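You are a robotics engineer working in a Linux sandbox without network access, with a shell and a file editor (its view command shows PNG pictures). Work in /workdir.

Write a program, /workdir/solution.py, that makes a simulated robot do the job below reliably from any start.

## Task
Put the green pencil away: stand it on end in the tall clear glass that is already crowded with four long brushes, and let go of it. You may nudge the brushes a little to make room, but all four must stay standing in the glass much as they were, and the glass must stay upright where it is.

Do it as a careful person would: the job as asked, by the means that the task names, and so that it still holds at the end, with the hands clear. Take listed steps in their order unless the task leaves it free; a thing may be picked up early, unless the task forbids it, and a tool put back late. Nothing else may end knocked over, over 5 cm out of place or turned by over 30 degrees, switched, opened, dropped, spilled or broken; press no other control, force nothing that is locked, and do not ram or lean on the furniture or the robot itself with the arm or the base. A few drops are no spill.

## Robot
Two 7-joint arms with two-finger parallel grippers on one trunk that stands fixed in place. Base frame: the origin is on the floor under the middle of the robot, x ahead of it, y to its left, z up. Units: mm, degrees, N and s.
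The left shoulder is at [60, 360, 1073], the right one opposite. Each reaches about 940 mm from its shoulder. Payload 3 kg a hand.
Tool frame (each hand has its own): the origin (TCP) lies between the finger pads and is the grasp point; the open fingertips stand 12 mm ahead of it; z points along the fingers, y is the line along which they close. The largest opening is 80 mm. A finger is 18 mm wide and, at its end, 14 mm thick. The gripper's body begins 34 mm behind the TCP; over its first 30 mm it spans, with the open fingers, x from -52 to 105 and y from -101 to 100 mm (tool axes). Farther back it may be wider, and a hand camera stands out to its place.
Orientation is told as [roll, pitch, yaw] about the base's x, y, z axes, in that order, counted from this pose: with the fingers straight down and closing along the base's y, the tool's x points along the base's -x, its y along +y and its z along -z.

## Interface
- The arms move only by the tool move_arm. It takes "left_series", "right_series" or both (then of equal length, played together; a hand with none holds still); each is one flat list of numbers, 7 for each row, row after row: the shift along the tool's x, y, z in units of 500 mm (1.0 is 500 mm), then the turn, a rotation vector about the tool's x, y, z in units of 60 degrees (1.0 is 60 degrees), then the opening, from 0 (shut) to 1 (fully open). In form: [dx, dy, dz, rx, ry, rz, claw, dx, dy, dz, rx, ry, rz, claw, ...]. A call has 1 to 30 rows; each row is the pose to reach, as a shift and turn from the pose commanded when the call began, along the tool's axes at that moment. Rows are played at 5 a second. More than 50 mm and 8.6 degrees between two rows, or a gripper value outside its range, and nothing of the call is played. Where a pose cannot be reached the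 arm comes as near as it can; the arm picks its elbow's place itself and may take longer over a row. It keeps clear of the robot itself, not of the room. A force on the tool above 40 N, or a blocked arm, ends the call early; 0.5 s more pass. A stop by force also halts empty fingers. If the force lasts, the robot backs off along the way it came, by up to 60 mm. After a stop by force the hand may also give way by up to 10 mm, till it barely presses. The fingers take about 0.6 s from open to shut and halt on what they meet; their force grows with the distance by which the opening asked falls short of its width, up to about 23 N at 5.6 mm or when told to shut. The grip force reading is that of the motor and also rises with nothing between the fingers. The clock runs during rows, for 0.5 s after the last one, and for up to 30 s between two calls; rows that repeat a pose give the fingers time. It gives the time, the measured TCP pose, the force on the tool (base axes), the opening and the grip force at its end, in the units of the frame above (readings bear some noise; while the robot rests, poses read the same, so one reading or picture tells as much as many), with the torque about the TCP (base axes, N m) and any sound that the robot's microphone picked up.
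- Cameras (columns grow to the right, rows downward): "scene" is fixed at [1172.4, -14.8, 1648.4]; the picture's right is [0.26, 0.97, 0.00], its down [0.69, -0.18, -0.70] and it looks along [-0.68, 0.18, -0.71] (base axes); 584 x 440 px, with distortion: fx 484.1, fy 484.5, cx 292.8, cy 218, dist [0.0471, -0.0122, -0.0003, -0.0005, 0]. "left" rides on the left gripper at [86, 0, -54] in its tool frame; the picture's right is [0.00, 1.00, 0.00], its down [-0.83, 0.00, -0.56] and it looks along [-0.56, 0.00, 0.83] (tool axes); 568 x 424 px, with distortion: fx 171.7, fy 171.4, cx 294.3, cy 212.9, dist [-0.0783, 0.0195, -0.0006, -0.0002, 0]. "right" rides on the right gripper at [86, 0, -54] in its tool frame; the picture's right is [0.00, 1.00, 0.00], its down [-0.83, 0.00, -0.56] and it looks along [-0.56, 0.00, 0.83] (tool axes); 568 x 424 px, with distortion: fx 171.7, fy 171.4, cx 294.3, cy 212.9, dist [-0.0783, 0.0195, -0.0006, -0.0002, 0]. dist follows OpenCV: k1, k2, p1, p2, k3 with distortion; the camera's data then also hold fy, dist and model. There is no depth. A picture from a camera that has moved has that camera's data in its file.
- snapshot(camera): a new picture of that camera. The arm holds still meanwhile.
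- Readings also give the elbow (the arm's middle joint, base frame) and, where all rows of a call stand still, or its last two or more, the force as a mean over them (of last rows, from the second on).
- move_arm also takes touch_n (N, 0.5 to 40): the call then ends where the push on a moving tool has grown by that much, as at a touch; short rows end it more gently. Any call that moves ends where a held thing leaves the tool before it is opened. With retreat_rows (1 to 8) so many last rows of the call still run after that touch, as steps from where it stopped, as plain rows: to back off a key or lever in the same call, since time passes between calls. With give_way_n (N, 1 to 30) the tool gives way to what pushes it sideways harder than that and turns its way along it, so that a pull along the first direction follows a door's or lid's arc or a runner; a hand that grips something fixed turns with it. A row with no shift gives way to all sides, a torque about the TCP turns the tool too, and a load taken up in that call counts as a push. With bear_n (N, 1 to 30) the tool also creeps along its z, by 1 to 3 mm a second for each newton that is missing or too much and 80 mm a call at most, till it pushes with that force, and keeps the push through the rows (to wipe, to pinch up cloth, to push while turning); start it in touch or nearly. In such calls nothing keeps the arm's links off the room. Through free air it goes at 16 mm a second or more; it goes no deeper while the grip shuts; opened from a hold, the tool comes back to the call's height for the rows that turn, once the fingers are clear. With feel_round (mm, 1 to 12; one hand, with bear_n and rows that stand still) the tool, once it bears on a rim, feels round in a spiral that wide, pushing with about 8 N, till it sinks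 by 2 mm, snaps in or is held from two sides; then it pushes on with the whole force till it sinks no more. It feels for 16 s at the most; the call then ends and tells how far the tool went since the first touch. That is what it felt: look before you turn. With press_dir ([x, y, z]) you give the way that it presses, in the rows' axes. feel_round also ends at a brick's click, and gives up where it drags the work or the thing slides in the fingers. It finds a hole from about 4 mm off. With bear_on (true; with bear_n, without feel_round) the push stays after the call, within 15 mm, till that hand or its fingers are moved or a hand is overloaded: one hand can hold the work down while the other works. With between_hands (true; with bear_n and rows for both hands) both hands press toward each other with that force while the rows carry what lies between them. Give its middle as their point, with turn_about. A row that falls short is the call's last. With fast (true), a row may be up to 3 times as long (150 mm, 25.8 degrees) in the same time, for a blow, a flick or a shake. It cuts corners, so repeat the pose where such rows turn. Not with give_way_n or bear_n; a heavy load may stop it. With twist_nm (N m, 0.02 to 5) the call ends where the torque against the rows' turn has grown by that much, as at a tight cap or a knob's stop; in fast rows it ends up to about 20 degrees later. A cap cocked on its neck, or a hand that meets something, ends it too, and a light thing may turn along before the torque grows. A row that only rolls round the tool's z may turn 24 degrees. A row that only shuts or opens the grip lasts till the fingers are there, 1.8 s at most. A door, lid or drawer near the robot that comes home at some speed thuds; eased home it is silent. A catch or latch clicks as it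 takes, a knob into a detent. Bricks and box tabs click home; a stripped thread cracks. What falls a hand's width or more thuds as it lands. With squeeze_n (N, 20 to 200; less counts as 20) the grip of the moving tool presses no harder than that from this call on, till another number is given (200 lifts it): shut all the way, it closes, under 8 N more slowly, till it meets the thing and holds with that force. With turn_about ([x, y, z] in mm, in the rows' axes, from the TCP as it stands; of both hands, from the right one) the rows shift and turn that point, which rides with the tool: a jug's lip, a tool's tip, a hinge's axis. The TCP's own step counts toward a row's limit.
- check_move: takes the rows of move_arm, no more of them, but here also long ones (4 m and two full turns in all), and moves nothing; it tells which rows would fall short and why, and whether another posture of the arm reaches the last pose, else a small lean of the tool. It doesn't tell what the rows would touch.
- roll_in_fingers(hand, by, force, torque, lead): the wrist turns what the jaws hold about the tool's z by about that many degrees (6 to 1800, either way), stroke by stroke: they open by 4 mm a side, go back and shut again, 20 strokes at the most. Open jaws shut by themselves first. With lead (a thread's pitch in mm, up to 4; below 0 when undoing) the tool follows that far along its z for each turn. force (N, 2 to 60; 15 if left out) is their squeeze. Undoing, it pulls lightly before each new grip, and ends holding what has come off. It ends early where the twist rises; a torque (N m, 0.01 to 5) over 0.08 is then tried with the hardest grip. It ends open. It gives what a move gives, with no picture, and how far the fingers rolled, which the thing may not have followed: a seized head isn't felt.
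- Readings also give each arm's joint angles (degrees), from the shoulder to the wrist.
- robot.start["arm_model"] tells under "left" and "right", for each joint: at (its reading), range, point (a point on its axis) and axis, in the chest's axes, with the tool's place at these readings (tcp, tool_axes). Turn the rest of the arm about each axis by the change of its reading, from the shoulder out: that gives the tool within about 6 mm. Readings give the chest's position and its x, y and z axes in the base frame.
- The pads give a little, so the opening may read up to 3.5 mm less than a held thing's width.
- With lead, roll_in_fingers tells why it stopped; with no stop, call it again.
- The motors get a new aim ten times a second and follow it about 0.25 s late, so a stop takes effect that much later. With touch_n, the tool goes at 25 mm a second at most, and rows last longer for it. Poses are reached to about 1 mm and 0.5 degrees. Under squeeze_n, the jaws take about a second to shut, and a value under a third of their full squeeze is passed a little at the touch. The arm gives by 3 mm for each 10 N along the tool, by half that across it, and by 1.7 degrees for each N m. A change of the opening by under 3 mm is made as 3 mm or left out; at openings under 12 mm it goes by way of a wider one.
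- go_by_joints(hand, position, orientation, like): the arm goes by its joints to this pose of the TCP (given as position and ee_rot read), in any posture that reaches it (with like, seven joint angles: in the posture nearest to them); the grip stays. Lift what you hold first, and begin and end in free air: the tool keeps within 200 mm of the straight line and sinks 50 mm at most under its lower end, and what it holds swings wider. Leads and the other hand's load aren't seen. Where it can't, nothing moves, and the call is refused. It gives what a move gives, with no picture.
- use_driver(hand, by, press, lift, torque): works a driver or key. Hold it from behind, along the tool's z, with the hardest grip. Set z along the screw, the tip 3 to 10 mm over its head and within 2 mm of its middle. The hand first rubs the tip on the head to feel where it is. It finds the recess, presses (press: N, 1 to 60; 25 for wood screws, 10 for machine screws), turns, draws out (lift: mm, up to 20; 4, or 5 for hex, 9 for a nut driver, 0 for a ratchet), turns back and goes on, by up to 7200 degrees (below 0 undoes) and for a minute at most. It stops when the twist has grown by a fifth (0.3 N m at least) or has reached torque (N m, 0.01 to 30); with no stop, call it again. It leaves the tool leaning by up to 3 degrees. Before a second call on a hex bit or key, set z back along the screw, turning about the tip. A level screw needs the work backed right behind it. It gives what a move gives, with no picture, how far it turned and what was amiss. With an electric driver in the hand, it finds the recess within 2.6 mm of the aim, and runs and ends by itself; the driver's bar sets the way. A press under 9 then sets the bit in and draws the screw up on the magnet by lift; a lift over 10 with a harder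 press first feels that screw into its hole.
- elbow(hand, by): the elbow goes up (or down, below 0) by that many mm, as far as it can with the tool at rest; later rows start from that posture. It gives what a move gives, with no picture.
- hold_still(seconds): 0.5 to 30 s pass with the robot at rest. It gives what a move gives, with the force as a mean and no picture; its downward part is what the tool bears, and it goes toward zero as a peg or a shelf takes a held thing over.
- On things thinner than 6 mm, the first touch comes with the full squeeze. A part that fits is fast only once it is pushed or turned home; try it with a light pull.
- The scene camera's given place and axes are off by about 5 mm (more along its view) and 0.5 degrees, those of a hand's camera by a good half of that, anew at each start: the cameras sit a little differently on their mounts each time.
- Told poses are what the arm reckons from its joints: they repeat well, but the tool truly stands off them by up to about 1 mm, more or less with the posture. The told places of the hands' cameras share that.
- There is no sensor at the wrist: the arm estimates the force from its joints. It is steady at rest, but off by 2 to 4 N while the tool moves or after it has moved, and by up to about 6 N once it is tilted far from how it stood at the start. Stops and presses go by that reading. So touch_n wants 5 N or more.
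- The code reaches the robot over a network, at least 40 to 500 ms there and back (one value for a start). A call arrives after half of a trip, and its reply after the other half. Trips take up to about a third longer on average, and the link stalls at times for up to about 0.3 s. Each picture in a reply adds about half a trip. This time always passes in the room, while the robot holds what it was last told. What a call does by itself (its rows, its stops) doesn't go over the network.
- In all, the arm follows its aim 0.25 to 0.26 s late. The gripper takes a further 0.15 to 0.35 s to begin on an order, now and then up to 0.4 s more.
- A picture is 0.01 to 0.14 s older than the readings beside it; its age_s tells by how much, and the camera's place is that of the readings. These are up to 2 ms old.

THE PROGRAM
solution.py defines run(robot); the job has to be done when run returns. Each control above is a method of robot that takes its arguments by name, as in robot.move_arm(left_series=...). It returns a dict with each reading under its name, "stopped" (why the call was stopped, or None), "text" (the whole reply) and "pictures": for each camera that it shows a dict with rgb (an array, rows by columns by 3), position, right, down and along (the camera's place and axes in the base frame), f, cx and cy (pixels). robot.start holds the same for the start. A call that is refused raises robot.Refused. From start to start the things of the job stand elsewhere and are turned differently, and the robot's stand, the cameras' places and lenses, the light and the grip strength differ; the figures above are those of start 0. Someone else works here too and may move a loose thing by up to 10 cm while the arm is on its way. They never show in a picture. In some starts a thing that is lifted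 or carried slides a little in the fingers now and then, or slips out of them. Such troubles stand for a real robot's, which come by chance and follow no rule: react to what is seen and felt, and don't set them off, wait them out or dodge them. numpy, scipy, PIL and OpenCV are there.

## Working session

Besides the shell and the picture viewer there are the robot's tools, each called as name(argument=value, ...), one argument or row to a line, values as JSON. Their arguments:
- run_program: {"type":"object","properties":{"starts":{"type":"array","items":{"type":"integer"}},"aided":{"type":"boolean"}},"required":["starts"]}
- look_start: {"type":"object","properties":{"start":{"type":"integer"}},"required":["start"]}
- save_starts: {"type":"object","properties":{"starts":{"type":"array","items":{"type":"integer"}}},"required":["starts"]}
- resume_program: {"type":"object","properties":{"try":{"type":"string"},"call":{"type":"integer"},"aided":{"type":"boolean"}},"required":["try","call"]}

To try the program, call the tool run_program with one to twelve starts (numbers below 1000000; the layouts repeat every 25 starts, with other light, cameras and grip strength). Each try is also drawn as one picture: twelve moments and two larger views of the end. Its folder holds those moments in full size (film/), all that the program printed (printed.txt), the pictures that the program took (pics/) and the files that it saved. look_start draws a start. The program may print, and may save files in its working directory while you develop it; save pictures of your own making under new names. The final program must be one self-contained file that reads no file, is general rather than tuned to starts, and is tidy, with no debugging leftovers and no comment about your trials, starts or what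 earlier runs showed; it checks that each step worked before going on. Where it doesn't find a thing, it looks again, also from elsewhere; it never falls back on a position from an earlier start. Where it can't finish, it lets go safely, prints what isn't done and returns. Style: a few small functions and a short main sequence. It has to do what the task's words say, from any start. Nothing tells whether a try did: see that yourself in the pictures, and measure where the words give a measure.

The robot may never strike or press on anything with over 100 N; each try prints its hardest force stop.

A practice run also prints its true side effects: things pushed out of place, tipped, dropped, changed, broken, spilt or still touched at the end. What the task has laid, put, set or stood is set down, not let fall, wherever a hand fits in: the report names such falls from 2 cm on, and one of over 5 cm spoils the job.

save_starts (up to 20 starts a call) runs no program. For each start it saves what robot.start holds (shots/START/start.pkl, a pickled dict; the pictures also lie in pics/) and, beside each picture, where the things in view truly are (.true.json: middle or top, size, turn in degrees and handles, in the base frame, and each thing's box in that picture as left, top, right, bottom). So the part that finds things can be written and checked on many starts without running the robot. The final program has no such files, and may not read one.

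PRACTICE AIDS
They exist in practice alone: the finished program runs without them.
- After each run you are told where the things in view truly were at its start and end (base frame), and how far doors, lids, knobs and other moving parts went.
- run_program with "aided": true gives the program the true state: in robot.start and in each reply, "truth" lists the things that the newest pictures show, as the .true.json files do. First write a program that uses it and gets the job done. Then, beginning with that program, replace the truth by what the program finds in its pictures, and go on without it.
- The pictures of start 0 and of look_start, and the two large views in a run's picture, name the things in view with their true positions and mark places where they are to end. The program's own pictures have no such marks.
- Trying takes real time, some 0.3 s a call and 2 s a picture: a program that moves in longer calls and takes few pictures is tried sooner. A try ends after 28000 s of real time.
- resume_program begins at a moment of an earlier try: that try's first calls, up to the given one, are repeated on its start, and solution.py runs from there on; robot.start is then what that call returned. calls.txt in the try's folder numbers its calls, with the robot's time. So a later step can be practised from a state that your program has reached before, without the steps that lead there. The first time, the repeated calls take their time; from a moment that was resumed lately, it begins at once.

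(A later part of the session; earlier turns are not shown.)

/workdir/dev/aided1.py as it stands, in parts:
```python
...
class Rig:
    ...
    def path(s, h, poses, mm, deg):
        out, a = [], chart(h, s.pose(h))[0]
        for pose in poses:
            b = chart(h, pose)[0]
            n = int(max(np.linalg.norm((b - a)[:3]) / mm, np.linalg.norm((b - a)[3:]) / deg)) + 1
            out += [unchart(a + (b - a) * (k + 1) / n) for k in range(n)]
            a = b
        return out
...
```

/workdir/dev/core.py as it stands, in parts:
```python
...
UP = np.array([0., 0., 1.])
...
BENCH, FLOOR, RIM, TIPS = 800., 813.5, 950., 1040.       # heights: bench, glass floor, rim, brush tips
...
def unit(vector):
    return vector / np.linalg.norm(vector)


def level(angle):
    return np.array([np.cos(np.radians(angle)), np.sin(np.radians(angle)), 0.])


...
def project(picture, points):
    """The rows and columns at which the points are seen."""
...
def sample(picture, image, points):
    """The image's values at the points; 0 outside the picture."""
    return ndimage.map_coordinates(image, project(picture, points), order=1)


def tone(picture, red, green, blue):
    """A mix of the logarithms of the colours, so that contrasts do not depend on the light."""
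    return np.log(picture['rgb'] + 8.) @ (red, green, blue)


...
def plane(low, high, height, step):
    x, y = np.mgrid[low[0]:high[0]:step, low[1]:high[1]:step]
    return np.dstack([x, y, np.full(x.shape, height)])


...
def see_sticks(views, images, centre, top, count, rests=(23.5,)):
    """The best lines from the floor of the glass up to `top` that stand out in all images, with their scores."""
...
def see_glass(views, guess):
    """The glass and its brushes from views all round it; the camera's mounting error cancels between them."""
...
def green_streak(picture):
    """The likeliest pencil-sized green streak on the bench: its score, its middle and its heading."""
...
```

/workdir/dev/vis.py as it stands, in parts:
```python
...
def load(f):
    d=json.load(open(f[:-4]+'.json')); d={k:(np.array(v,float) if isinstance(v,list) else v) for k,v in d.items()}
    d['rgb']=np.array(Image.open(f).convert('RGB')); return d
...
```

```bash
cd /workdir; cat > dev/standing2.py <<'EOF'
import sys, glob, pickle, os; os.environ['OMP_NUM_THREADS']='1'
sys.path.insert(0,'dev')
from core import *
from multiprocessing import Pool
def seen_lines(views, images, centre, top, rests):
    feet = [foot for foot in plane((-24, -24), (25, 25), FLOOR, 4).reshape(-1, 3) if np.hypot(*foot[:2]) < 25]
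    rests = [r * level(angle) + RIM * UP for r in rests for angle in range(0, 360, 4)]
    lines = centre + np.array([(foot, foot + (rest - foot) * (top - FLOOR) / (RIM - FLOOR)) for foot in feet for rest in rests])
    points = lines[:, :1] + np.linspace(.25, .95, 24)[:, None] * np.diff(lines, axis=1)
    return np.array([sample(view, np.clip(image, 0, 1), points) for view, image in zip(views, images)])
def job(f):
    L=pickle.load(open(f,'rb')); out=[]
    idx=[i for i,e in enumerate(L) if 'find_glass' in e['name'] and e['cam']!='scene']
    G=[L[i] for i in idx]
    for i in range(0,len(G)-2,3):
        views=[e['pic'] for e in G[i:i+3]]; tr=G[i+2]['truth'] or []
        sc=[e for e in L[:idx[i]] if e['cam']=='scene']
        g=[t for t in tr if t['name']=='tall glass']; p=[t for t in tr if t['name']=='pencil']
        if not g or not p or not sc: continue
        guess=np.array([*g[0]['centre'][:2],0.]); inside=p[0]['centre'][2]>850
        dist=np.linalg.norm(np.array(p[0]['centre'][:2])-guess[:2])
        glass=see_glass(views,guess)
        if not glass: continue
        bench, green = plane(glass.centre - (0, 100, 0), glass.centre + 100, BENCH, 5), []
        for view in glass.views:
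            image = ndimage.gaussian_filter(tone(view, -.5, 1, -.5), .7)
            green.append((image - np.median(sample(view, image, bench)) - .03) / .12)
        s=seen_lines(glass.views,green,glass.centre,FLOOR+145,(10,17,23.5)).mean(2)
        streaks=[green_streak(v) for v in [sc[-1]['pic'],*views]]
        best=max(streaks,key=lambda s:s[0])
        out.append((f.split('/')[1],i,inside,round(dist),round(float(s.mean(0).max()),2),[round(float(s[0]),2) for s in streaks], round(float(np.linalg.norm(best[1][:2]-p[0]['centre'][:2])))))
    return out
with Pool(2) as P: R=sum(P.map(job,sorted(sum((glob.glob(f'runs/{p}_start*/log.pkl') for p in sys.argv[1:]),[]))),[])
pickle.dump(R,open('dev/standing2.pkl','wb'))
I=[r for r in R if r[2]]; O=[r for r in R if not r[2]]
print(len(I),len(O))
print('IN low score'); [print(r) for r in sorted(I,key=lambda r:r[4])[:6]]
print('IN high streak'); [print(r) for r in sorted(I,key=lambda r:-max(r[5]))[:6]]
print('OUT high score'); [print(r) for r in sorted(O,key=lambda r:-r[4])[:10]]
print('OUT low streak'); [print(r) for r in sorted(O,key=lambda r:max(r[5]))[:6]]
print('OUT far guess'); [print(r) for r in sorted(O,key=lambda r:-r[6])[:6]]
EOF
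time timeout 560 python dev/standing2.py 015 016 017 018 019
```

```text
24 95
IN low score
('018_start51', 12, True, 18, 0.19, [0.7, 0.24, 0.49, 0.16], 48)
('018_start38', 9, True, 19, 0.2, [0.59, 0.14, 0.08, 0.23], 36)
('015_start26', 12, True, 20, 0.31, [0.93, 0.28, 0.48, 0.24], 95)
('019_start83', 18, True, 19, 0.33, [0.71, 0.62, 0.2, 0.16], 98)
('015_start29', 21, True, 15, 0.34, [0.12, 0.23, 0.29, 0.53], 15)
('016_start55', 9, True, 19, 0.34, [0.7, 0.12, 0.59, 0.18], 107)
IN high streak
('019_start81', 12, True, 19, 0.69, [0.97, 0.56, 0.59, 0.23], 160)
('015_start26', 12, True, 20, 0.31, [0.93, 0.28, 0.48, 0.24], 95)
('015_start34', 6, True, 18, 0.54, [0.92, 0.14, 0.65, 0.31], 93)
('019_start78', 6, True, 15, 0.61, [0.39, 0.78, 0.44, 0.3], 42)
('015_start35', 6, True, 20, 0.48, [0.75, 0.49, 0.64, 0.23], 51)
('017_start58', 21, True, 19, 0.4, [0.74, 0.09, 0.26, 0.65], 130)
OUT high score
('019_start81', 3, False, 241, 0.23, [0.95, 0.48, 0.78, 0.97], 5)
('015_start35', 3, False, 307, 0.18, [0.96, 0.52, 0.62, 0.97], 7)
('019_start81', 0, False, 251, 0.17, [0.94, 0.47, 0.61, 0.96], 4)
('019_start81', 9, False, 228, 0.16, [0.97, 0.47, 0.9, 0.95], 16)
('015_start35', 0, False, 428, 0.11, [0.97, 0.48, 0.6, 0.68], 6)
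('018_start62', 3, False, 63, 0.1, [0.71, 0.97, 0.68, 0.73], 4)
('019_start81', 6, False, 230, 0.1, [0.95, 0.47, 0.88, 0.94], 14)
('017_start57', 3, False, 213, 0.08, [0.98, 0.64, 0.73, 0.93], 11)
('016_start58', 0, False, 470, 0.07, [0.98, 0.47, 0.57, 0.48], 4)
('017_start57', 0, False, 224, 0.07, [0.97, 0.65, 0.66, 0.93], 11)
OUT low streak
('015_start28', 15, False, 423, 0.01, [0.66, 0.43, 0.56, 0.23], 9)
('015_start28', 6, False, 384, 0.01, [0.78, 0.41, 0.57, 0.69], 8)
('015_start28', 0, False, 394, 0.01, [0.81, 0.36, 0.58, 0.63], 10)
('015_start28', 9, False, 373, 0.01, [0.42, 0.39, 0.55, 0.82], 1)
('015_start27', 3, False, 490, 0.01, [0.83, 0.22, 0.43, 0.16], 6)
('015_start28', 3, False, 377, 0.01, [0.88, 0.35, 0.57, 0.68], 12)
OUT far guess
('018_start56', 0, False, 251, 0.0, [0.98, 0.43, 0.38, 0.9], 20)
('018_start54', 0, False, 131, 0.0, [0.98, 0.97, 0.82, 0.98], 19)
('019_start78', 0, False, 394, 0.06, [0.96, 0.51, 0.74, 0.94], 17)
('018_start51', 9, False, 300, 0.01, [0.94, 0.62, 0.74, 0.97], 16)
('018_start56', 3, False, 62, 0.0, [0.98, 0.88, 0.96, 0.54], 16)
('018_start56', 6, False, 66, 0.0, [0.99, 0.94, 0.97, 0.64], 16)
real	2m26.309s
user	4m31.956s
sys	0m8.027s
```

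```bash
cd /workdir; cat > dev/crop.py <<'EOF'
import sys, pickle; sys.path.insert(0,'dev')
from core import *
rows=[]
for spec in sys.argv[1:]:
    run,i=spec.split(':'); i=int(i)
    L=pickle.load(open(f'runs/{run}/log.pkl','rb')); G=[e for e in L if 'find_glass' in e['name'] and e['cam']!='scene'][i:i+3]
    g=[t for t in G[2]['truth'] if t['name']=='tall glass'][0]; c=np.array([*g['centre'][:2],900.])
    row=[]
    for e in G:
        r,k=project(e['pic'],c).astype(int); im=np.pad(e['pic']['rgb'],((80,80),(80,80),(0,0)))[r+80-55:r+80+55,k+80-55:k+80+55]
        row.append(cv2.resize(im,None,fx=3.5,fy=3.5,interpolation=cv2.INTER_CUBIC))
    rows.append(np.hstack(row))
cv2.imwrite('dev/out.png',np.vstack(rows)[...,::-1])
EOF
python dev/crop.py 019_start81:3 015_start35:3 018_start51:12 018_start38:9
```

```text
(no output)
```

View /workdir/dev/out.png

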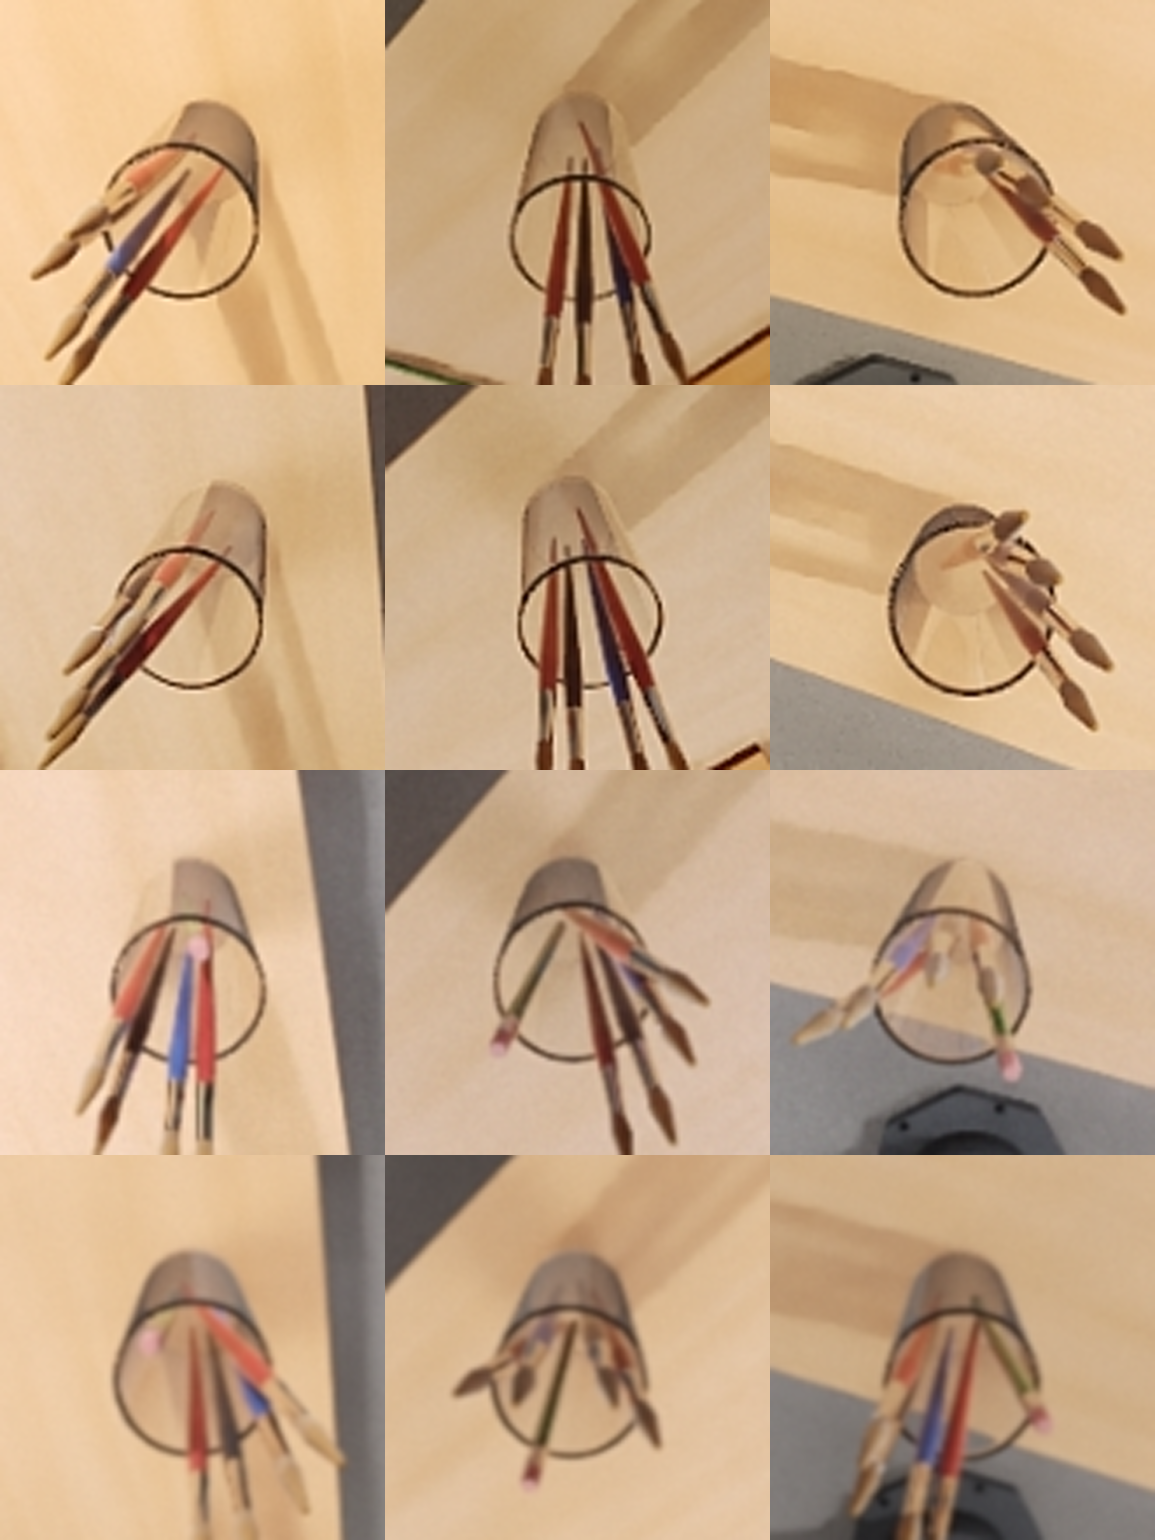

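```bash
cd /workdir; cat > dev/cache_glass.py <<'EOF'
import sys, glob, pickle, os; os.environ['OMP_NUM_THREADS']='1'
sys.path.insert(0,'dev')
from core import *
from multiprocessing import Pool
def job(f):
    try: L=pickle.load(open(f,'rb'))
    except Exception: return []
    out=[]
    idx=[i for i,e in enumerate(L) if 'find_glass' in e['name'] and e['cam']!='scene']
    G=[L[i] for i in idx]
    for i in range(0,len(G)-2,3):
        views=[e['pic'] for e in G[i:i+3]]; tr=G[i+2]['truth'] or []
        g=[t for t in tr if t['name']=='tall glass']; p=[t for t in tr if t['name']=='pencil']
        if not g or not p: continue
        guess=np.array([*g[0]['centre'][:2],0.]); inside=p[0]['centre'][2]>850
        dist=np.linalg.norm(np.array(p[0]['centre'][:2])-guess[:2])
        if not inside and dist>200 and i>3: continue
        glass=see_glass(views,guess)
        if glass: out.append(dict(run=f.split('/')[1],i=i,inside=inside,dist=round(dist),centre=glass.centre,brushes=glass.brushes,views=glass.views,truth=tr))
    return out
with Pool(2) as P: R=sum(P.map(job,sorted(sum((glob.glob(f'runs/{p}_start*/log.pkl') for p in sys.argv[1:]),[]))),[])
pickle.dump(R,open('/tmp/glass_cache.pkl','wb')); print(len(R), sum(r['inside'] for r in R))
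EOF
ls runs | cut -c1-3 | uniq -c | tr '\n' ' '; time timeout 570 python dev/cache_glass.py 011 012 013 014 015 016 017 018 019
```

```text
      1 002       4 003       1 004      12 005       6 006       9 007       2 008      12 009       6 012       6 013       6 014       8 015       4 016       3 017       6 018       4 019 141 41
real	0m18.539s
user	0m29.607s
sys	0m4.400s
```

```bash
cd /workdir; cat > dev/eraser.py <<'EOF'
import sys, pickle; sys.path.insert(0,'dev')
from core import *
R=pickle.load(open('/tmp/glass_cache.pkl','rb'))
tops=[]
for r in R:
    if r['inside']:
        p=[t for t in r['truth'] if t['name']=='pencil'][0]; tops.append(p['centre'][2])
print(np.round(sorted(tops),1)); print(p)
feats={}
def add(n,r,v): feats.setdefault(n,[]).append((r['run'][:3]+r['run'][-2:],r['inside'],round(float(v),2)))
for r in R:
    c=r['centre']; bench=plane(c-(0,100,0),c+100,BENCH,5)
    pts=np.concatenate([plane(c-40,c+41,z,1.5).reshape(-1,3) for z in (976,980,984)]); pts=pts[np.linalg.norm((pts-c)[:,:2],axis=1)<38]
    def rel(v,mix):
        im=ndimage.gaussian_filter(tone(v,*mix),.7); return im-np.median(sample(v,im,bench))
    for name,f in dict(a=lambda v:rel(v,(.3,-1,.7)),b=lambda v:rel(v,(.5,-1,.5)),c=lambda v:np.minimum(rel(v,(1,-1,0)),rel(v,(0,-1,1))),
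                       d=lambda v:np.minimum(rel(v,(1,-1,0))+.05,rel(v,(0,-1,1))),
                       e=lambda v:np.minimum(np.minimum(rel(v,(1,-1,0))+.05,rel(v,(0,-1,1))),.2*(rel(v,(0,0,1))+1.2)),
                       f=lambda v:ndimage.gaussian_filter(np.minimum(tone(v,1,-1,0),tone(v,0,-1,1)+.1),.7)).items():
        s=np.array([sample(v,f(v),pts) for v in r['views']]); s.sort(0)
        add(name+' min',r,s[0].max()); add(name+' low2',r,s[:2].mean(0).max()); add(name+' med',r,s[1].max())
for n,F in feats.items():
    I=sorted((f for f in F if f[1]),key=lambda f:f[2]); O=sorted((f for f in F if not f[1]),key=lambda f:-f[2])
    print(n,'IN',[(f[0],f[2]) for f in I[:4]],'med',I[len(I)//2][2],'OUT',[(f[0],f[2]) for f in O[:4]])
EOF
time python dev/eraser.py
```

```text
[896. 896. 897. 897. 898. 898. 898. 898. 898. 899. 899. 899. 899. 899.
 899. 899. 899. 899. 899. 899. 899. 899. 899. 899. 900. 900. 900. 900.
 900. 900. 900. 900. 900. 900. 900. 900. 900. 900. 900. 900. 900.]
{'name': 'pencil', 'centre': [829.0, 285.0, 900.0], 'size': [172.0, 8.0, 8.0], 'yaw': -156.0, 'tilt': 95, 'foot_top_z': [814.0, 986.0]}
a min IN [('01528', 0.02), ('01856', 0.05), ('01534', 0.07), ('01758', 0.07)] med 0.12 OUT [('01232', 0.13), ('01757', 0.13), ('01757', 0.13), ('01426', 0.12)]
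a low2 IN [('01225', 0.08), ('01655', 0.08), ('01758', 0.08), ('01758', 0.08)] med 0.13 OUT [('01838', 0.17), ('01838', 0.17), ('01757', 0.16), ('01757', 0.16)]
a med IN [('01758', 0.1), ('01325', 0.13), ('01758', 0.13), ('01225', 0.14)] med 0.2 OUT [('01838', 0.33), ('01838', 0.33), ('01761', 0.32), ('01978', 0.28)]
b min IN [('01528', 0.04), ('01856', 0.08), ('01225', 0.09), ('01534', 0.09)] med 0.13 OUT [('01757', 0.18), ('01757', 0.17), ('01757', 0.17), ('01426', 0.16)]
b low2 IN [('01225', 0.11), ('01655', 0.11), ('01758', 0.11), ('01325', 0.12)] med 0.15 OUT [('01435', 0.21), ('01435', 0.2), ('01757', 0.2), ('01862', 0.2)]
b med IN [('01229', 0.16), ('01329', 0.16), ('01529', 0.16), ('01529', 0.16)] med 0.24 OUT [('01535', 0.37), ('01435', 0.36), ('01535', 0.36), ('01862', 0.36)]
c min IN [('01758', -0.0), ('01528', 0.01), ('01856', 0.02), ('01534', 0.03)] med 0.1 OUT [('01757', 0.09), ('01232', 0.08), ('01757', 0.07), ('01232', 0.06)]
c low2 IN [('01528', 0.02), ('01758', 0.02), ('01856', 0.05), ('01534', 0.06)] med 0.11 OUT [('01757', 0.1), ('01757', 0.1), ('01757', 0.1), ('01757', 0.1)]
c med IN [('01758', 0.07), ('01237', 0.08), ('01655', 0.08), ('01758', 0.08)] med 0.12 OUT [('01757', 0.18), ('01757', 0.18), ('01757', 0.17), ('01757', 0.17)]
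d min IN [('01528', 0.02), ('01758', 0.02), ('01856', 0.03), ('01758', 0.04)] med 0.11 OUT [('01757', 0.12), ('01757', 0.11), ('01232', 0.1), ('01757', 0.09)]
d low2 IN [('01528', 0.02), ('01758', 0.05), ('01856', 0.05), ('01534', 0.06)] med 0.12 OUT [('01757', 0.14), ('01757', 0.13), ('01232', 0.12), ('01757', 0.12)]
d med IN [('01655', 0.08), ('01758', 0.08), ('01758', 0.09), ('01237', 0.1)] med 0.14 OUT [('01757', 0.19), ('01757', 0.19), ('01228', 0.18), ('01757', 0.18)]
e min IN [('01528', 0.02), ('01758', 0.02), ('01856', 0.03), ('01758', 0.04)] med 0.11 OUT [('01757', 0.09), ('01838', 0.09), ('01232', 0.08), ('01757', 0.08)]
e low2 IN [('01528', 0.02), ('01758', 0.05), ('01856', 0.05), ('01232', 0.06)] med 0.12 OUT [('01838', 0.1), ('01757', 0.09), ('01232', 0.08), ('01426', 0.08)]
e med IN [('01655', 0.08), ('01758', 0.08), ('01325', 0.09), ('01758', 0.09)] med 0.13 OUT [('01838', 0.15), ('01838', 0.15), ('01652', 0.12), ('01225', 0.11)]
f min IN [('01856', -0.12), ('01981', -0.08), ('01229', -0.06), ('01531', -0.06)] med -0.01 OUT [('01232', 0.07), ('01232', 0.03), ('01851', 0.01), ('01851', -0.01)]
f low2 IN [('01856', -0.12), ('01981', -0.06), ('01531', -0.05), ('01229', -0.04)] med 0.0 OUT [('01232', 0.09), ('01232', 0.08), ('01851', 0.02), ('01983', 0.02)]
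f med IN [('01329', -0.01), ('01529', -0.01), ('01535', 0.0), ('01854', -0.0)] med 0.08 OUT [('01761', 0.18), ('01761', 0.17), ('01761', 0.17), ('01232', 0.16)]
real	0m21.132s
user	0m16.097s
sys	0m5.185s
```

```bash
cd /workdir; cat > dev/green2.py <<'EOF'
import sys, pickle, os; os.environ['OMP_NUM_THREADS']='1'; sys.path.insert(0,'dev')
from core import *
from multiprocessing import Pool
R=pickle.load(open('/tmp/glass_cache.pkl','rb'))
def job(k):
    r=R[k]; c=r['centre']; bench=plane(c-(0,100,0),c+100,BENCH,5); out={}
    top=FLOOR+145
    feet = [foot for foot in plane((-24, -24), (25, 25), FLOOR, 4).reshape(-1, 3) if np.hypot(*foot[:2]) < 25]
    rests = [q * level(angle) + RIM * UP for q in (10,17,23.5) for angle in range(0, 360, 4)]
    lines = c + np.array([(foot, foot + (rest - foot) * (top - FLOOR) / (RIM - FLOOR)) for foot in feet for rest in rests])
    points = lines[:, :1] + np.linspace(.25, .95, 24)[:, None] * np.diff(lines, axis=1)
    px=[project(v,points) for v in r['views']]
    def rel(v,mix):
        im=ndimage.gaussian_filter(tone(v,*mix),.7); return im-np.median(sample(v,im,bench))
    for name,f in dict(old=lambda v:(rel(v,(-.5,1,-.5))-.03)/.12,
                       g7=lambda v:(rel(v,(-.7,1,-.3))-.05)/.12,
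                       m3=lambda v:(np.minimum(rel(v,(-1,1,0)),rel(v,(-.5,1,-.5)))-.03)/.12,
                       m1=lambda v:(np.minimum(rel(v,(-1,1,0)),rel(v,(-.5,1,-.5)))-.015)/.06,
                       m2=lambda v:(np.minimum(rel(v,(-1,1,0)),rel(v,(-.5,1,-.5)))-.02)/.04,
                       m6=lambda v:(np.minimum(rel(v,(-1,1,0)),rel(v,(-.6,1,-.4)))-.03)/.06).items():
        s=np.array([ndimage.map_coordinates(np.clip(f(v),0,1),p,order=1) for v,p in zip(r['views'],px)])
        out[name+' mean']=s.mean((0,2)).max(); out[name+' low2']=np.sort(s,0)[:2].mean((0,2)).max()
    return out
with Pool(2) as P: F=P.map(job,range(len(R)))
for n in F[0]:
    X=[(r['run'][:3]+r['run'][-2:],r['inside'],round(float(f[n]),2),r['dist']) for r,f in zip(R,F)]
    I=sorted((f for f in X if f[1]),key=lambda f:f[2]); O=sorted((f for f in X if not f[1]),key=lambda f:-f[2])
    print(n,'IN',[(f[0],f[2]) for f in I[:4]],'med',I[len(I)//2][2],'OUT',[(f[0],f[2],f[3]) for f in O[:4]])
EOF
time python dev/green2.py
```

```text
old mean IN [('01229', 0.12), ('01851', 0.19), ('01838', 0.2), ('01427', 0.24)] med 0.44 OUT [('01981', 0.23, 241), ('01535', 0.18, 307), ('01981', 0.17, 251), ('01435', 0.15, 306)]
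old low2 IN [('01229', 0.0), ('01329', 0.0), ('01983', 0.0), ('01529', 0.01)] med 0.28 OUT [('01535', 0.05, 428), ('01435', 0.04, 306), ('01535', 0.04, 307), ('01981', 0.04, 241)]
g7 mean IN [('01337', 0.01), ('01229', 0.02), ('01426', 0.02), ('01838', 0.02)] med 0.21 OUT [('01862', 0.08, 63), ('01862', 0.06, 77), ('01237', 0.05, 77), ('01337', 0.04, 77)]
g7 low2 IN [('01229', 0.0), ('01229', 0.0), ('01237', 0.0), ('01329', 0.0)] med 0.01 OUT [('01225', 0.0, 608), ('01225', 0.0, 605), ('01228', 0.0, 394), ('01228', 0.0, 393)]
m3 mean IN [('01228', 0.0), ('01229', 0.0), ('01237', 0.0), ('01330', 0.0)] med 0.07 OUT [('01862', 0.09, 63), ('01862', 0.06, 77), ('01237', 0.05, 77), ('01337', 0.04, 77)]
m3 low2 IN [('01225', 0.0), ('01228', 0.0), ('01229', 0.0), ('01229', 0.0)] med 0.0 OUT [('01225', 0.0, 608), ('01225', 0.0, 605), ('01228', 0.0, 394), ('01228', 0.0, 393)]
m1 mean IN [('01337', 0.0), ('01426', 0.0), ('01427', 0.0), ('01655', 0.0)] med 0.18 OUT [('01862', 0.12, 63), ('01862', 0.08, 77), ('01237', 0.07, 77), ('01337', 0.07, 77)]
m1 low2 IN [('01225', 0.0), ('01229', 0.0), ('01229', 0.0), ('01237', 0.0)] med 0.0 OUT [('01225', 0.0, 608), ('01225', 0.0, 605), ('01228', 0.0, 394), ('01228', 0.0, 393)]
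m2 mean IN [('01337', 0.0), ('01426', 0.0), ('01427', 0.0), ('01655', 0.0)] med 0.19 OUT [('01862', 0.12, 63), ('01237', 0.08, 77), ('01862', 0.08, 77), ('01337', 0.07, 77)]
m2 low2 IN [('01225', 0.0), ('01229', 0.0), ('01229', 0.0), ('01237', 0.0)] med 0.0 OUT [('01225', 0.0, 608), ('01225', 0.0, 605), ('01228', 0.0, 394), ('01228', 0.0, 393)]
m6 mean IN [('01229', 0.0), ('01330', 0.0), ('01337', 0.0), ('01426', 0.0)] med 0.14 OUT [('01862', 0.11, 63), ('01237', 0.07, 77), ('01862', 0.07, 77), ('01337', 0.06, 77)]
m6 low2 IN [('01225', 0.0), ('01228', 0.0), ('01229', 0.0), ('01229', 0.0)] med 0.0 OUT [('01225', 0.0, 608), ('01225', 0.0, 605), ('01228', 0.0, 394), ('01228', 0.0, 393)]
real	1m7.657s
user	2m8.176s
sys	0m2.664s
```

```bash
cd /workdir; cat > dev/green3.py <<'EOF'
import sys, pickle, os; os.environ['OMP_NUM_THREADS']='1'; sys.path.insert(0,'dev')
from core import *
from multiprocessing import Pool
R=pickle.load(open('/tmp/glass_cache.pkl','rb'))
def job(k):
    r=R[k]; c=r['centre']; bench=plane(c-(0,100,0),c+100,BENCH,5); out={}
    top=FLOOR+145
    feet = [foot for foot in plane((-24, -24), (25, 25), FLOOR, 4).reshape(-1, 3) if np.hypot(*foot[:2]) < 25]
    rests = [q * level(angle) + RIM * UP for q in (10,17,23.5) for angle in range(0, 360, 4)]
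    lines = c + np.array([(foot, foot + (rest - foot) * (top - FLOOR) / (RIM - FLOOR)) for foot in feet for rest in rests])
    points = lines[:, :1] + np.linspace(.25, .95, 24)[:, None] * np.diff(lines, axis=1)
    px=[project(v,points) for v in r['views']]
    def rel(v,mix):
        im=ndimage.gaussian_filter(tone(v,*mix),.7); return im-np.median(sample(v,im,bench))
    for name,f in dict(old=lambda v:(rel(v,(-.5,1,-.5))-.03)/.12,
                       s=lambda v:(rel(v,(-.5,1,-.5))-.02)/.08,
                       g6=lambda v:(rel(v,(-.6,1,-.4))-.03)/.1,
                       g55=lambda v:(rel(v,(-.55,1,-.45))-.025)/.08).items():
        s=np.array([ndimage.map_coordinates(np.clip(f(v),0,1),p,order=1) for v,p in zip(r['views'],px)])
        out[name]=s.mean((0,2)).astype(np.float32)
    return out
with Pool(2) as P: F=P.map(job,range(len(R)))
first={}
for k,r in enumerate(R): first.setdefault(r['run'],k)
for n in F[0]:
  for mode in ('plain','diff'):
    X=[(r['run'][:3]+r['run'][-2:],r['inside'],round(float((f[n]-(mode=='diff')*F[first[r['run']]][n]).max()),2),r['dist']) for r,f in zip(R,F)]
    I=sorted((f for f in X if f[1]),key=lambda f:f[2]); O=sorted((f for f in X if not f[1]),key=lambda f:-f[2])
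    print(n,mode,'IN',[(f[0],f[2]) for f in I[:4]],'med',I[len(I)//2][2],'OUT',[(f[0],f[2],f[3]) for f in O[:4]])
EOF
time python dev/green3.py; python dev/crop.py 012_start29:$(python -c "
import pickle;print([r['i'] for r in pickle.load(open('/tmp/glass_cache.pkl','rb')) if r['run']=='012_start29' and r['inside']][0])")
```

```text
old plain IN [('01229', 0.12), ('01851', 0.19), ('01838', 0.2), ('01427', 0.24)] med 0.44 OUT [('01981', 0.23, 241), ('01535', 0.18, 307), ('01981', 0.17, 251), ('01435', 0.15, 306)]
old diff IN [('01229', 0.12), ('01851', 0.19), ('01838', 0.2), ('01427', 0.24)] med 0.44 OUT [('01535', 0.12, 307), ('01435', 0.11, 306), ('01862', 0.08, 63), ('01981', 0.07, 241)]
s plain IN [('01229', 0.18), ('01851', 0.33), ('01329', 0.34), ('01838', 0.35)] med 0.54 OUT [('01981', 0.31, 251), ('01981', 0.31, 241), ('01435', 0.29, 306), ('01535', 0.25, 428)]
s diff IN [('01229', 0.18), ('01851', 0.32), ('01329', 0.34), ('01758', 0.34)] med 0.53 OUT [('01435', 0.16, 306), ('01535', 0.12, 307), ('01862', 0.1, 63), ('01757', 0.09, 198)]
g6 plain IN [('01229', 0.07), ('01838', 0.12), ('01851', 0.12), ('01427', 0.13)] med 0.34 OUT [('01862', 0.11, 63), ('01237', 0.07, 77), ('01337', 0.07, 77), ('01862', 0.07, 77)]
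g6 diff IN [('01229', 0.07), ('01838', 0.12), ('01851', 0.12), ('01427', 0.13)] med 0.34 OUT [('01862', 0.08, 63), ('01981', 0.05, 241), ('01838', 0.03, 89), ('01864', 0.03, 80)]
g55 plain IN [('01229', 0.12), ('01851', 0.22), ('01838', 0.24), ('01427', 0.28)] med 0.49 OUT [('01981', 0.21, 241), ('01535', 0.14, 307), ('01981', 0.13, 251), ('01862', 0.12, 63)]
g55 diff IN [('01229', 0.12), ('01851', 0.22), ('01838', 0.24), ('01427', 0.28)] med 0.49 OUT [('01535', 0.12, 307), ('01435', 0.09, 306), ('01862', 0.09, 63), ('01981', 0.09, 241)]
real	0m39.570s
user	1m11.816s
sys	0m2.700s
```

View /workdir/dev/out.png

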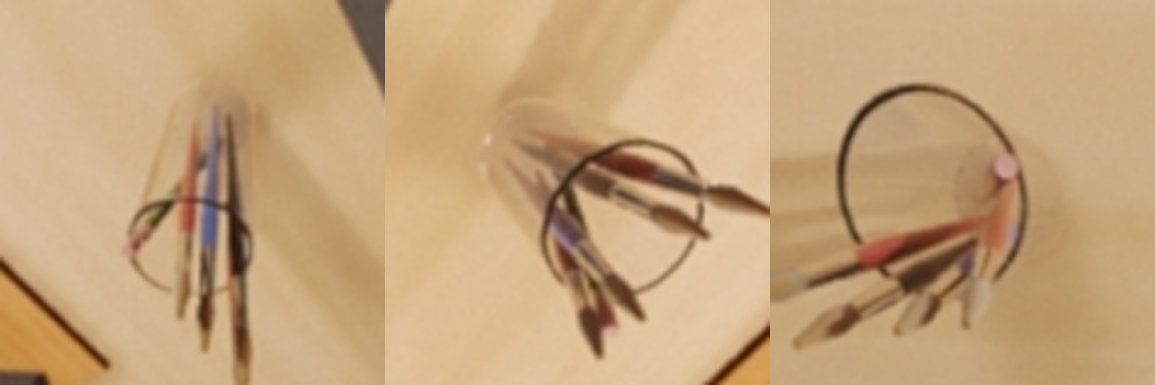

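```bash
cd /workdir; cat > dev/brush5.py <<'EOF'
import sys, pickle, os; os.environ['OMP_NUM_THREADS']='1'; sys.path.insert(0,'dev')
from core import *
from multiprocessing import Pool
R=pickle.load(open('/tmp/glass_cache.pkl','rb'))
def job(k):
    r=R[k]; views=r['views']
    dark = [ndimage.black_tophat(ndimage.gaussian_filter(tone(view, 0, 1, 0), .5), 15) / .6 for view in views]
    F=see_sticks(views,dark,r['centre'],TIPS,6)
    T=np.array([t['centre'] for t in r['truth'] if t['name']=='art brush'],float)
    def err(l):
        d=unit(l[1]-l[0]); q=T-l[0]; return np.linalg.norm(q-np.outer(q@d,d),axis=1)
    E=np.array([err(l) for l,s in F])
    return r['run'],r['i'],r['inside'],[round(float(s),2) for l,s in F],E.min(1).round().tolist(),E[:4].min(0).max().round(), np.array([l for l,s in F])
with Pool(2) as P: F=P.map(job,range(len(R)))
print('low 4th'); [print(f[:6]) for f in sorted(F,key=lambda f:f[3][3])[:8]]
print('high 5th, out'); [print(f[:6]) for f in sorted((f for f in F if not f[2]),key=lambda f:-f[3][4])[:5]]
print('high 5th, in'); [print(f[:6]) for f in sorted((f for f in F if f[2]),key=lambda f:-f[3][4])[:5]]
print('worst cover'); [print(f[:6]) for f in sorted(F,key=lambda f:-f[5])[:10]]
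first={}
for f in F: first.setdefault(f[0],f)
for n in (4,5):
    S=[(round(float(np.linalg.norm(first[f[0]][6][:4,None,1]-f[6][:n,1],axis=2).min(1).max()),1),f[0],f[2]) for f in F]
    print(n,sorted(S)[::-1][:8])
EOF
time python dev/brush5.py
```

```text
low 4th
('012_start37', 0, False, [0.46, 0.45, 0.36, 0.29, 0.24, 0.22], [1.0, 0.0, 1.0, 2.0, 8.0, 5.0], np.float64(2.0))
('012_start25', 6, True, [0.59, 0.46, 0.43, 0.33, 0.33, 0.28], [3.0, 2.0, 3.0, 4.0, 3.0, 4.0], np.float64(6.0))
('013_start37', 0, False, [0.48, 0.43, 0.35, 0.33, 0.25, 0.22], [1.0, 1.0, 2.0, 3.0, 8.0, 5.0], np.float64(3.0))
('012_start37', 3, True, [0.49, 0.45, 0.42, 0.34, 0.34, 0.3], [1.0, 0.0, 1.0, 5.0, 28.0, 7.0], np.float64(5.0))
('012_start25', 0, False, [0.58, 0.51, 0.47, 0.39, 0.32, 0.28], [2.0, 3.0, 2.0, 4.0, 6.0, 4.0], np.float64(4.0))
('013_start25', 0, False, [0.58, 0.51, 0.47, 0.39, 0.32, 0.28], [2.0, 3.0, 2.0, 4.0, 6.0, 4.0], np.float64(4.0))
('012_start25', 3, False, [0.57, 0.53, 0.46, 0.4, 0.32, 0.28], [3.0, 3.0, 2.0, 3.0, 4.0, 4.0], np.float64(3.0))
('013_start25', 3, False, [0.55, 0.52, 0.48, 0.4, 0.3, 0.29], [3.0, 3.0, 1.0, 3.0, 4.0, 4.0], np.float64(3.0))
high 5th, out
('015_start35', 3, False, [0.83, 0.79, 0.74, 0.7, 0.51, 0.44], [2.0, 3.0, 4.0, 3.0, 4.0, 4.0], np.float64(4.0))
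('018_start64', 6, False, [0.64, 0.6, 0.54, 0.52, 0.51, 0.32], [1.0, 2.0, 5.0, 3.0, 4.0, 5.0], np.float64(5.0))
('014_start35', 0, False, [0.8, 0.79, 0.74, 0.72, 0.5, 0.42], [2.0, 3.0, 4.0, 3.0, 4.0, 4.0], np.float64(4.0))
('014_start35', 3, False, [0.8, 0.76, 0.73, 0.73, 0.5, 0.38], [3.0, 2.0, 2.0, 3.0, 4.0, 5.0], np.float64(3.0))
('015_start35', 0, False, [0.81, 0.8, 0.77, 0.72, 0.5, 0.37], [4.0, 1.0, 3.0, 3.0, 4.0, 6.0], np.float64(4.0))
high 5th, in
('017_start58', 21, True, [0.86, 0.77, 0.63, 0.62, 0.57, 0.37], [2.0, 2.0, 1.0, 2.0, 17.0, 8.0], np.float64(2.0))
('017_start58', 24, True, [0.62, 0.61, 0.58, 0.54, 0.54, 0.32], [1.0, 1.0, 2.0, 1.0, 17.0, 7.0], np.float64(2.0))
('012_start29', 33, True, [0.74, 0.65, 0.56, 0.54, 0.53, 0.51], [1.0, 3.0, 1.0, 1.0, 12.0, 5.0], np.float64(3.0))
('013_start36', 3, True, [0.8, 0.71, 0.6, 0.6, 0.53, 0.38], [3.0, 1.0, 2.0, 0.0, 4.0, 5.0], np.float64(3.0))
('018_start64', 9, True, [0.69, 0.62, 0.59, 0.58, 0.53, 0.44], [3.0, 1.0, 5.0, 1.0, 3.0, 4.0], np.float64(5.0))
worst cover
('015_start29', 3, False, [0.86, 0.83, 0.62, 0.45, 0.43, 0.41], [1.0, 3.0, 3.0, 4.0, 3.0, 17.0], np.float64(15.0))
('013_start29', 3, False, [0.85, 0.83, 0.63, 0.48, 0.45, 0.39], [1.0, 1.0, 2.0, 6.0, 3.0, 18.0], np.float64(14.0))
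('015_start29', 21, True, [0.84, 0.82, 0.61, 0.46, 0.46, 0.42], [3.0, 1.0, 2.0, 3.0, 5.0, 27.0], np.float64(14.0))
('012_start29', 30, True, [0.84, 0.84, 0.64, 0.58, 0.5, 0.49], [2.0, 3.0, 5.0, 0.0, 12.0, 5.0], np.float64(13.0))
('017_start61', 6, False, [0.73, 0.68, 0.53, 0.53, 0.5, 0.39], [4.0, 0.0, 3.0, 4.0, 3.0, 6.0], np.float64(9.0))
('017_start58', 9, False, [0.54, 0.52, 0.52, 0.46, 0.39, 0.27], [4.0, 2.0, 3.0, 2.0, 3.0, 8.0], np.float64(8.0))
('012_start25', 6, True, [0.59, 0.46, 0.43, 0.33, 0.33, 0.28], [3.0, 2.0, 3.0, 4.0, 3.0, 4.0], np.float64(6.0))
('018_start38', 0, False, [0.58, 0.57, 0.48, 0.44, 0.36, 0.27], [2.0, 6.0, 5.0, 2.0, 6.0, 5.0], np.float64(6.0))
('018_start38', 3, False, [0.6, 0.57, 0.51, 0.48, 0.33, 0.27], [2.0, 5.0, 6.0, 2.0, 6.0, 5.0], np.float64(6.0))
('018_start38', 9, True, [0.61, 0.55, 0.5, 0.44, 0.38, 0.34], [2.0, 5.0, 6.0, 1.0, 2.0, 3.0], np.float64(6.0))
4 [(25.6, '012_start28', True), (12.9, '017_start61', False), (12.5, '012_start29', True), (11.1, '017_start58', True), (10.4, '013_start29', True), (9.8, '013_start29', False), (9.2, '012_start25', True), (7.5, '014_start34', True)]
5 [(25.6, '012_start28', True), (12.5, '012_start29', True), (11.1, '017_start58', True), (10.4, '013_start29', True), (9.8, '013_start29', False), (7.5, '014_start34', True), (7.3, '013_start29', False), (6.6, '015_start29', False)]
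real	0m13.759s
user	0m23.637s
sys	0m2.555s
```

```bash
cd /workdir; python - <<'EOF'
import pickle, numpy as np
R=pickle.load(open('/tmp/glass_cache.pkl','rb')); first={}
for r in R:
    first.setdefault(r['run'],r)
    if r['inside']:
        a,b=([t for t in x['truth'] if t['name']=='art brush'] for x in (first[r['run']],r))
        if len(a)==len(b)==4:
            d=np.linalg.norm(np.array([t['centre'] for t in a])-[t['centre'] for t in b],axis=1)
            if d.max()>1.5: print(r['run'],d.round(1),[(x['yaw'],y['yaw'],x['tilt'],y['tilt']) for x,y in zip(a,b)])
        else: print(r['run'],len(a),len(b))
EOF
```

```text
012_start25 [4.5 0.  0.  0. ] [(-151.0, -132.0, 84, 84), (-119.0, -117.0, 87, 86), (-71.0, -72.0, 90, 90), (-75.0, -75.0, 95, 95)]
012_start28 [ 2.2  1.  10.   8.6] [(-62.0, -52.0, 84, 84), (-30.0, -33.0, 87, 87), (18.0, -32.0, 90, 94), (14.0, -9.0, 95, 96)]
```

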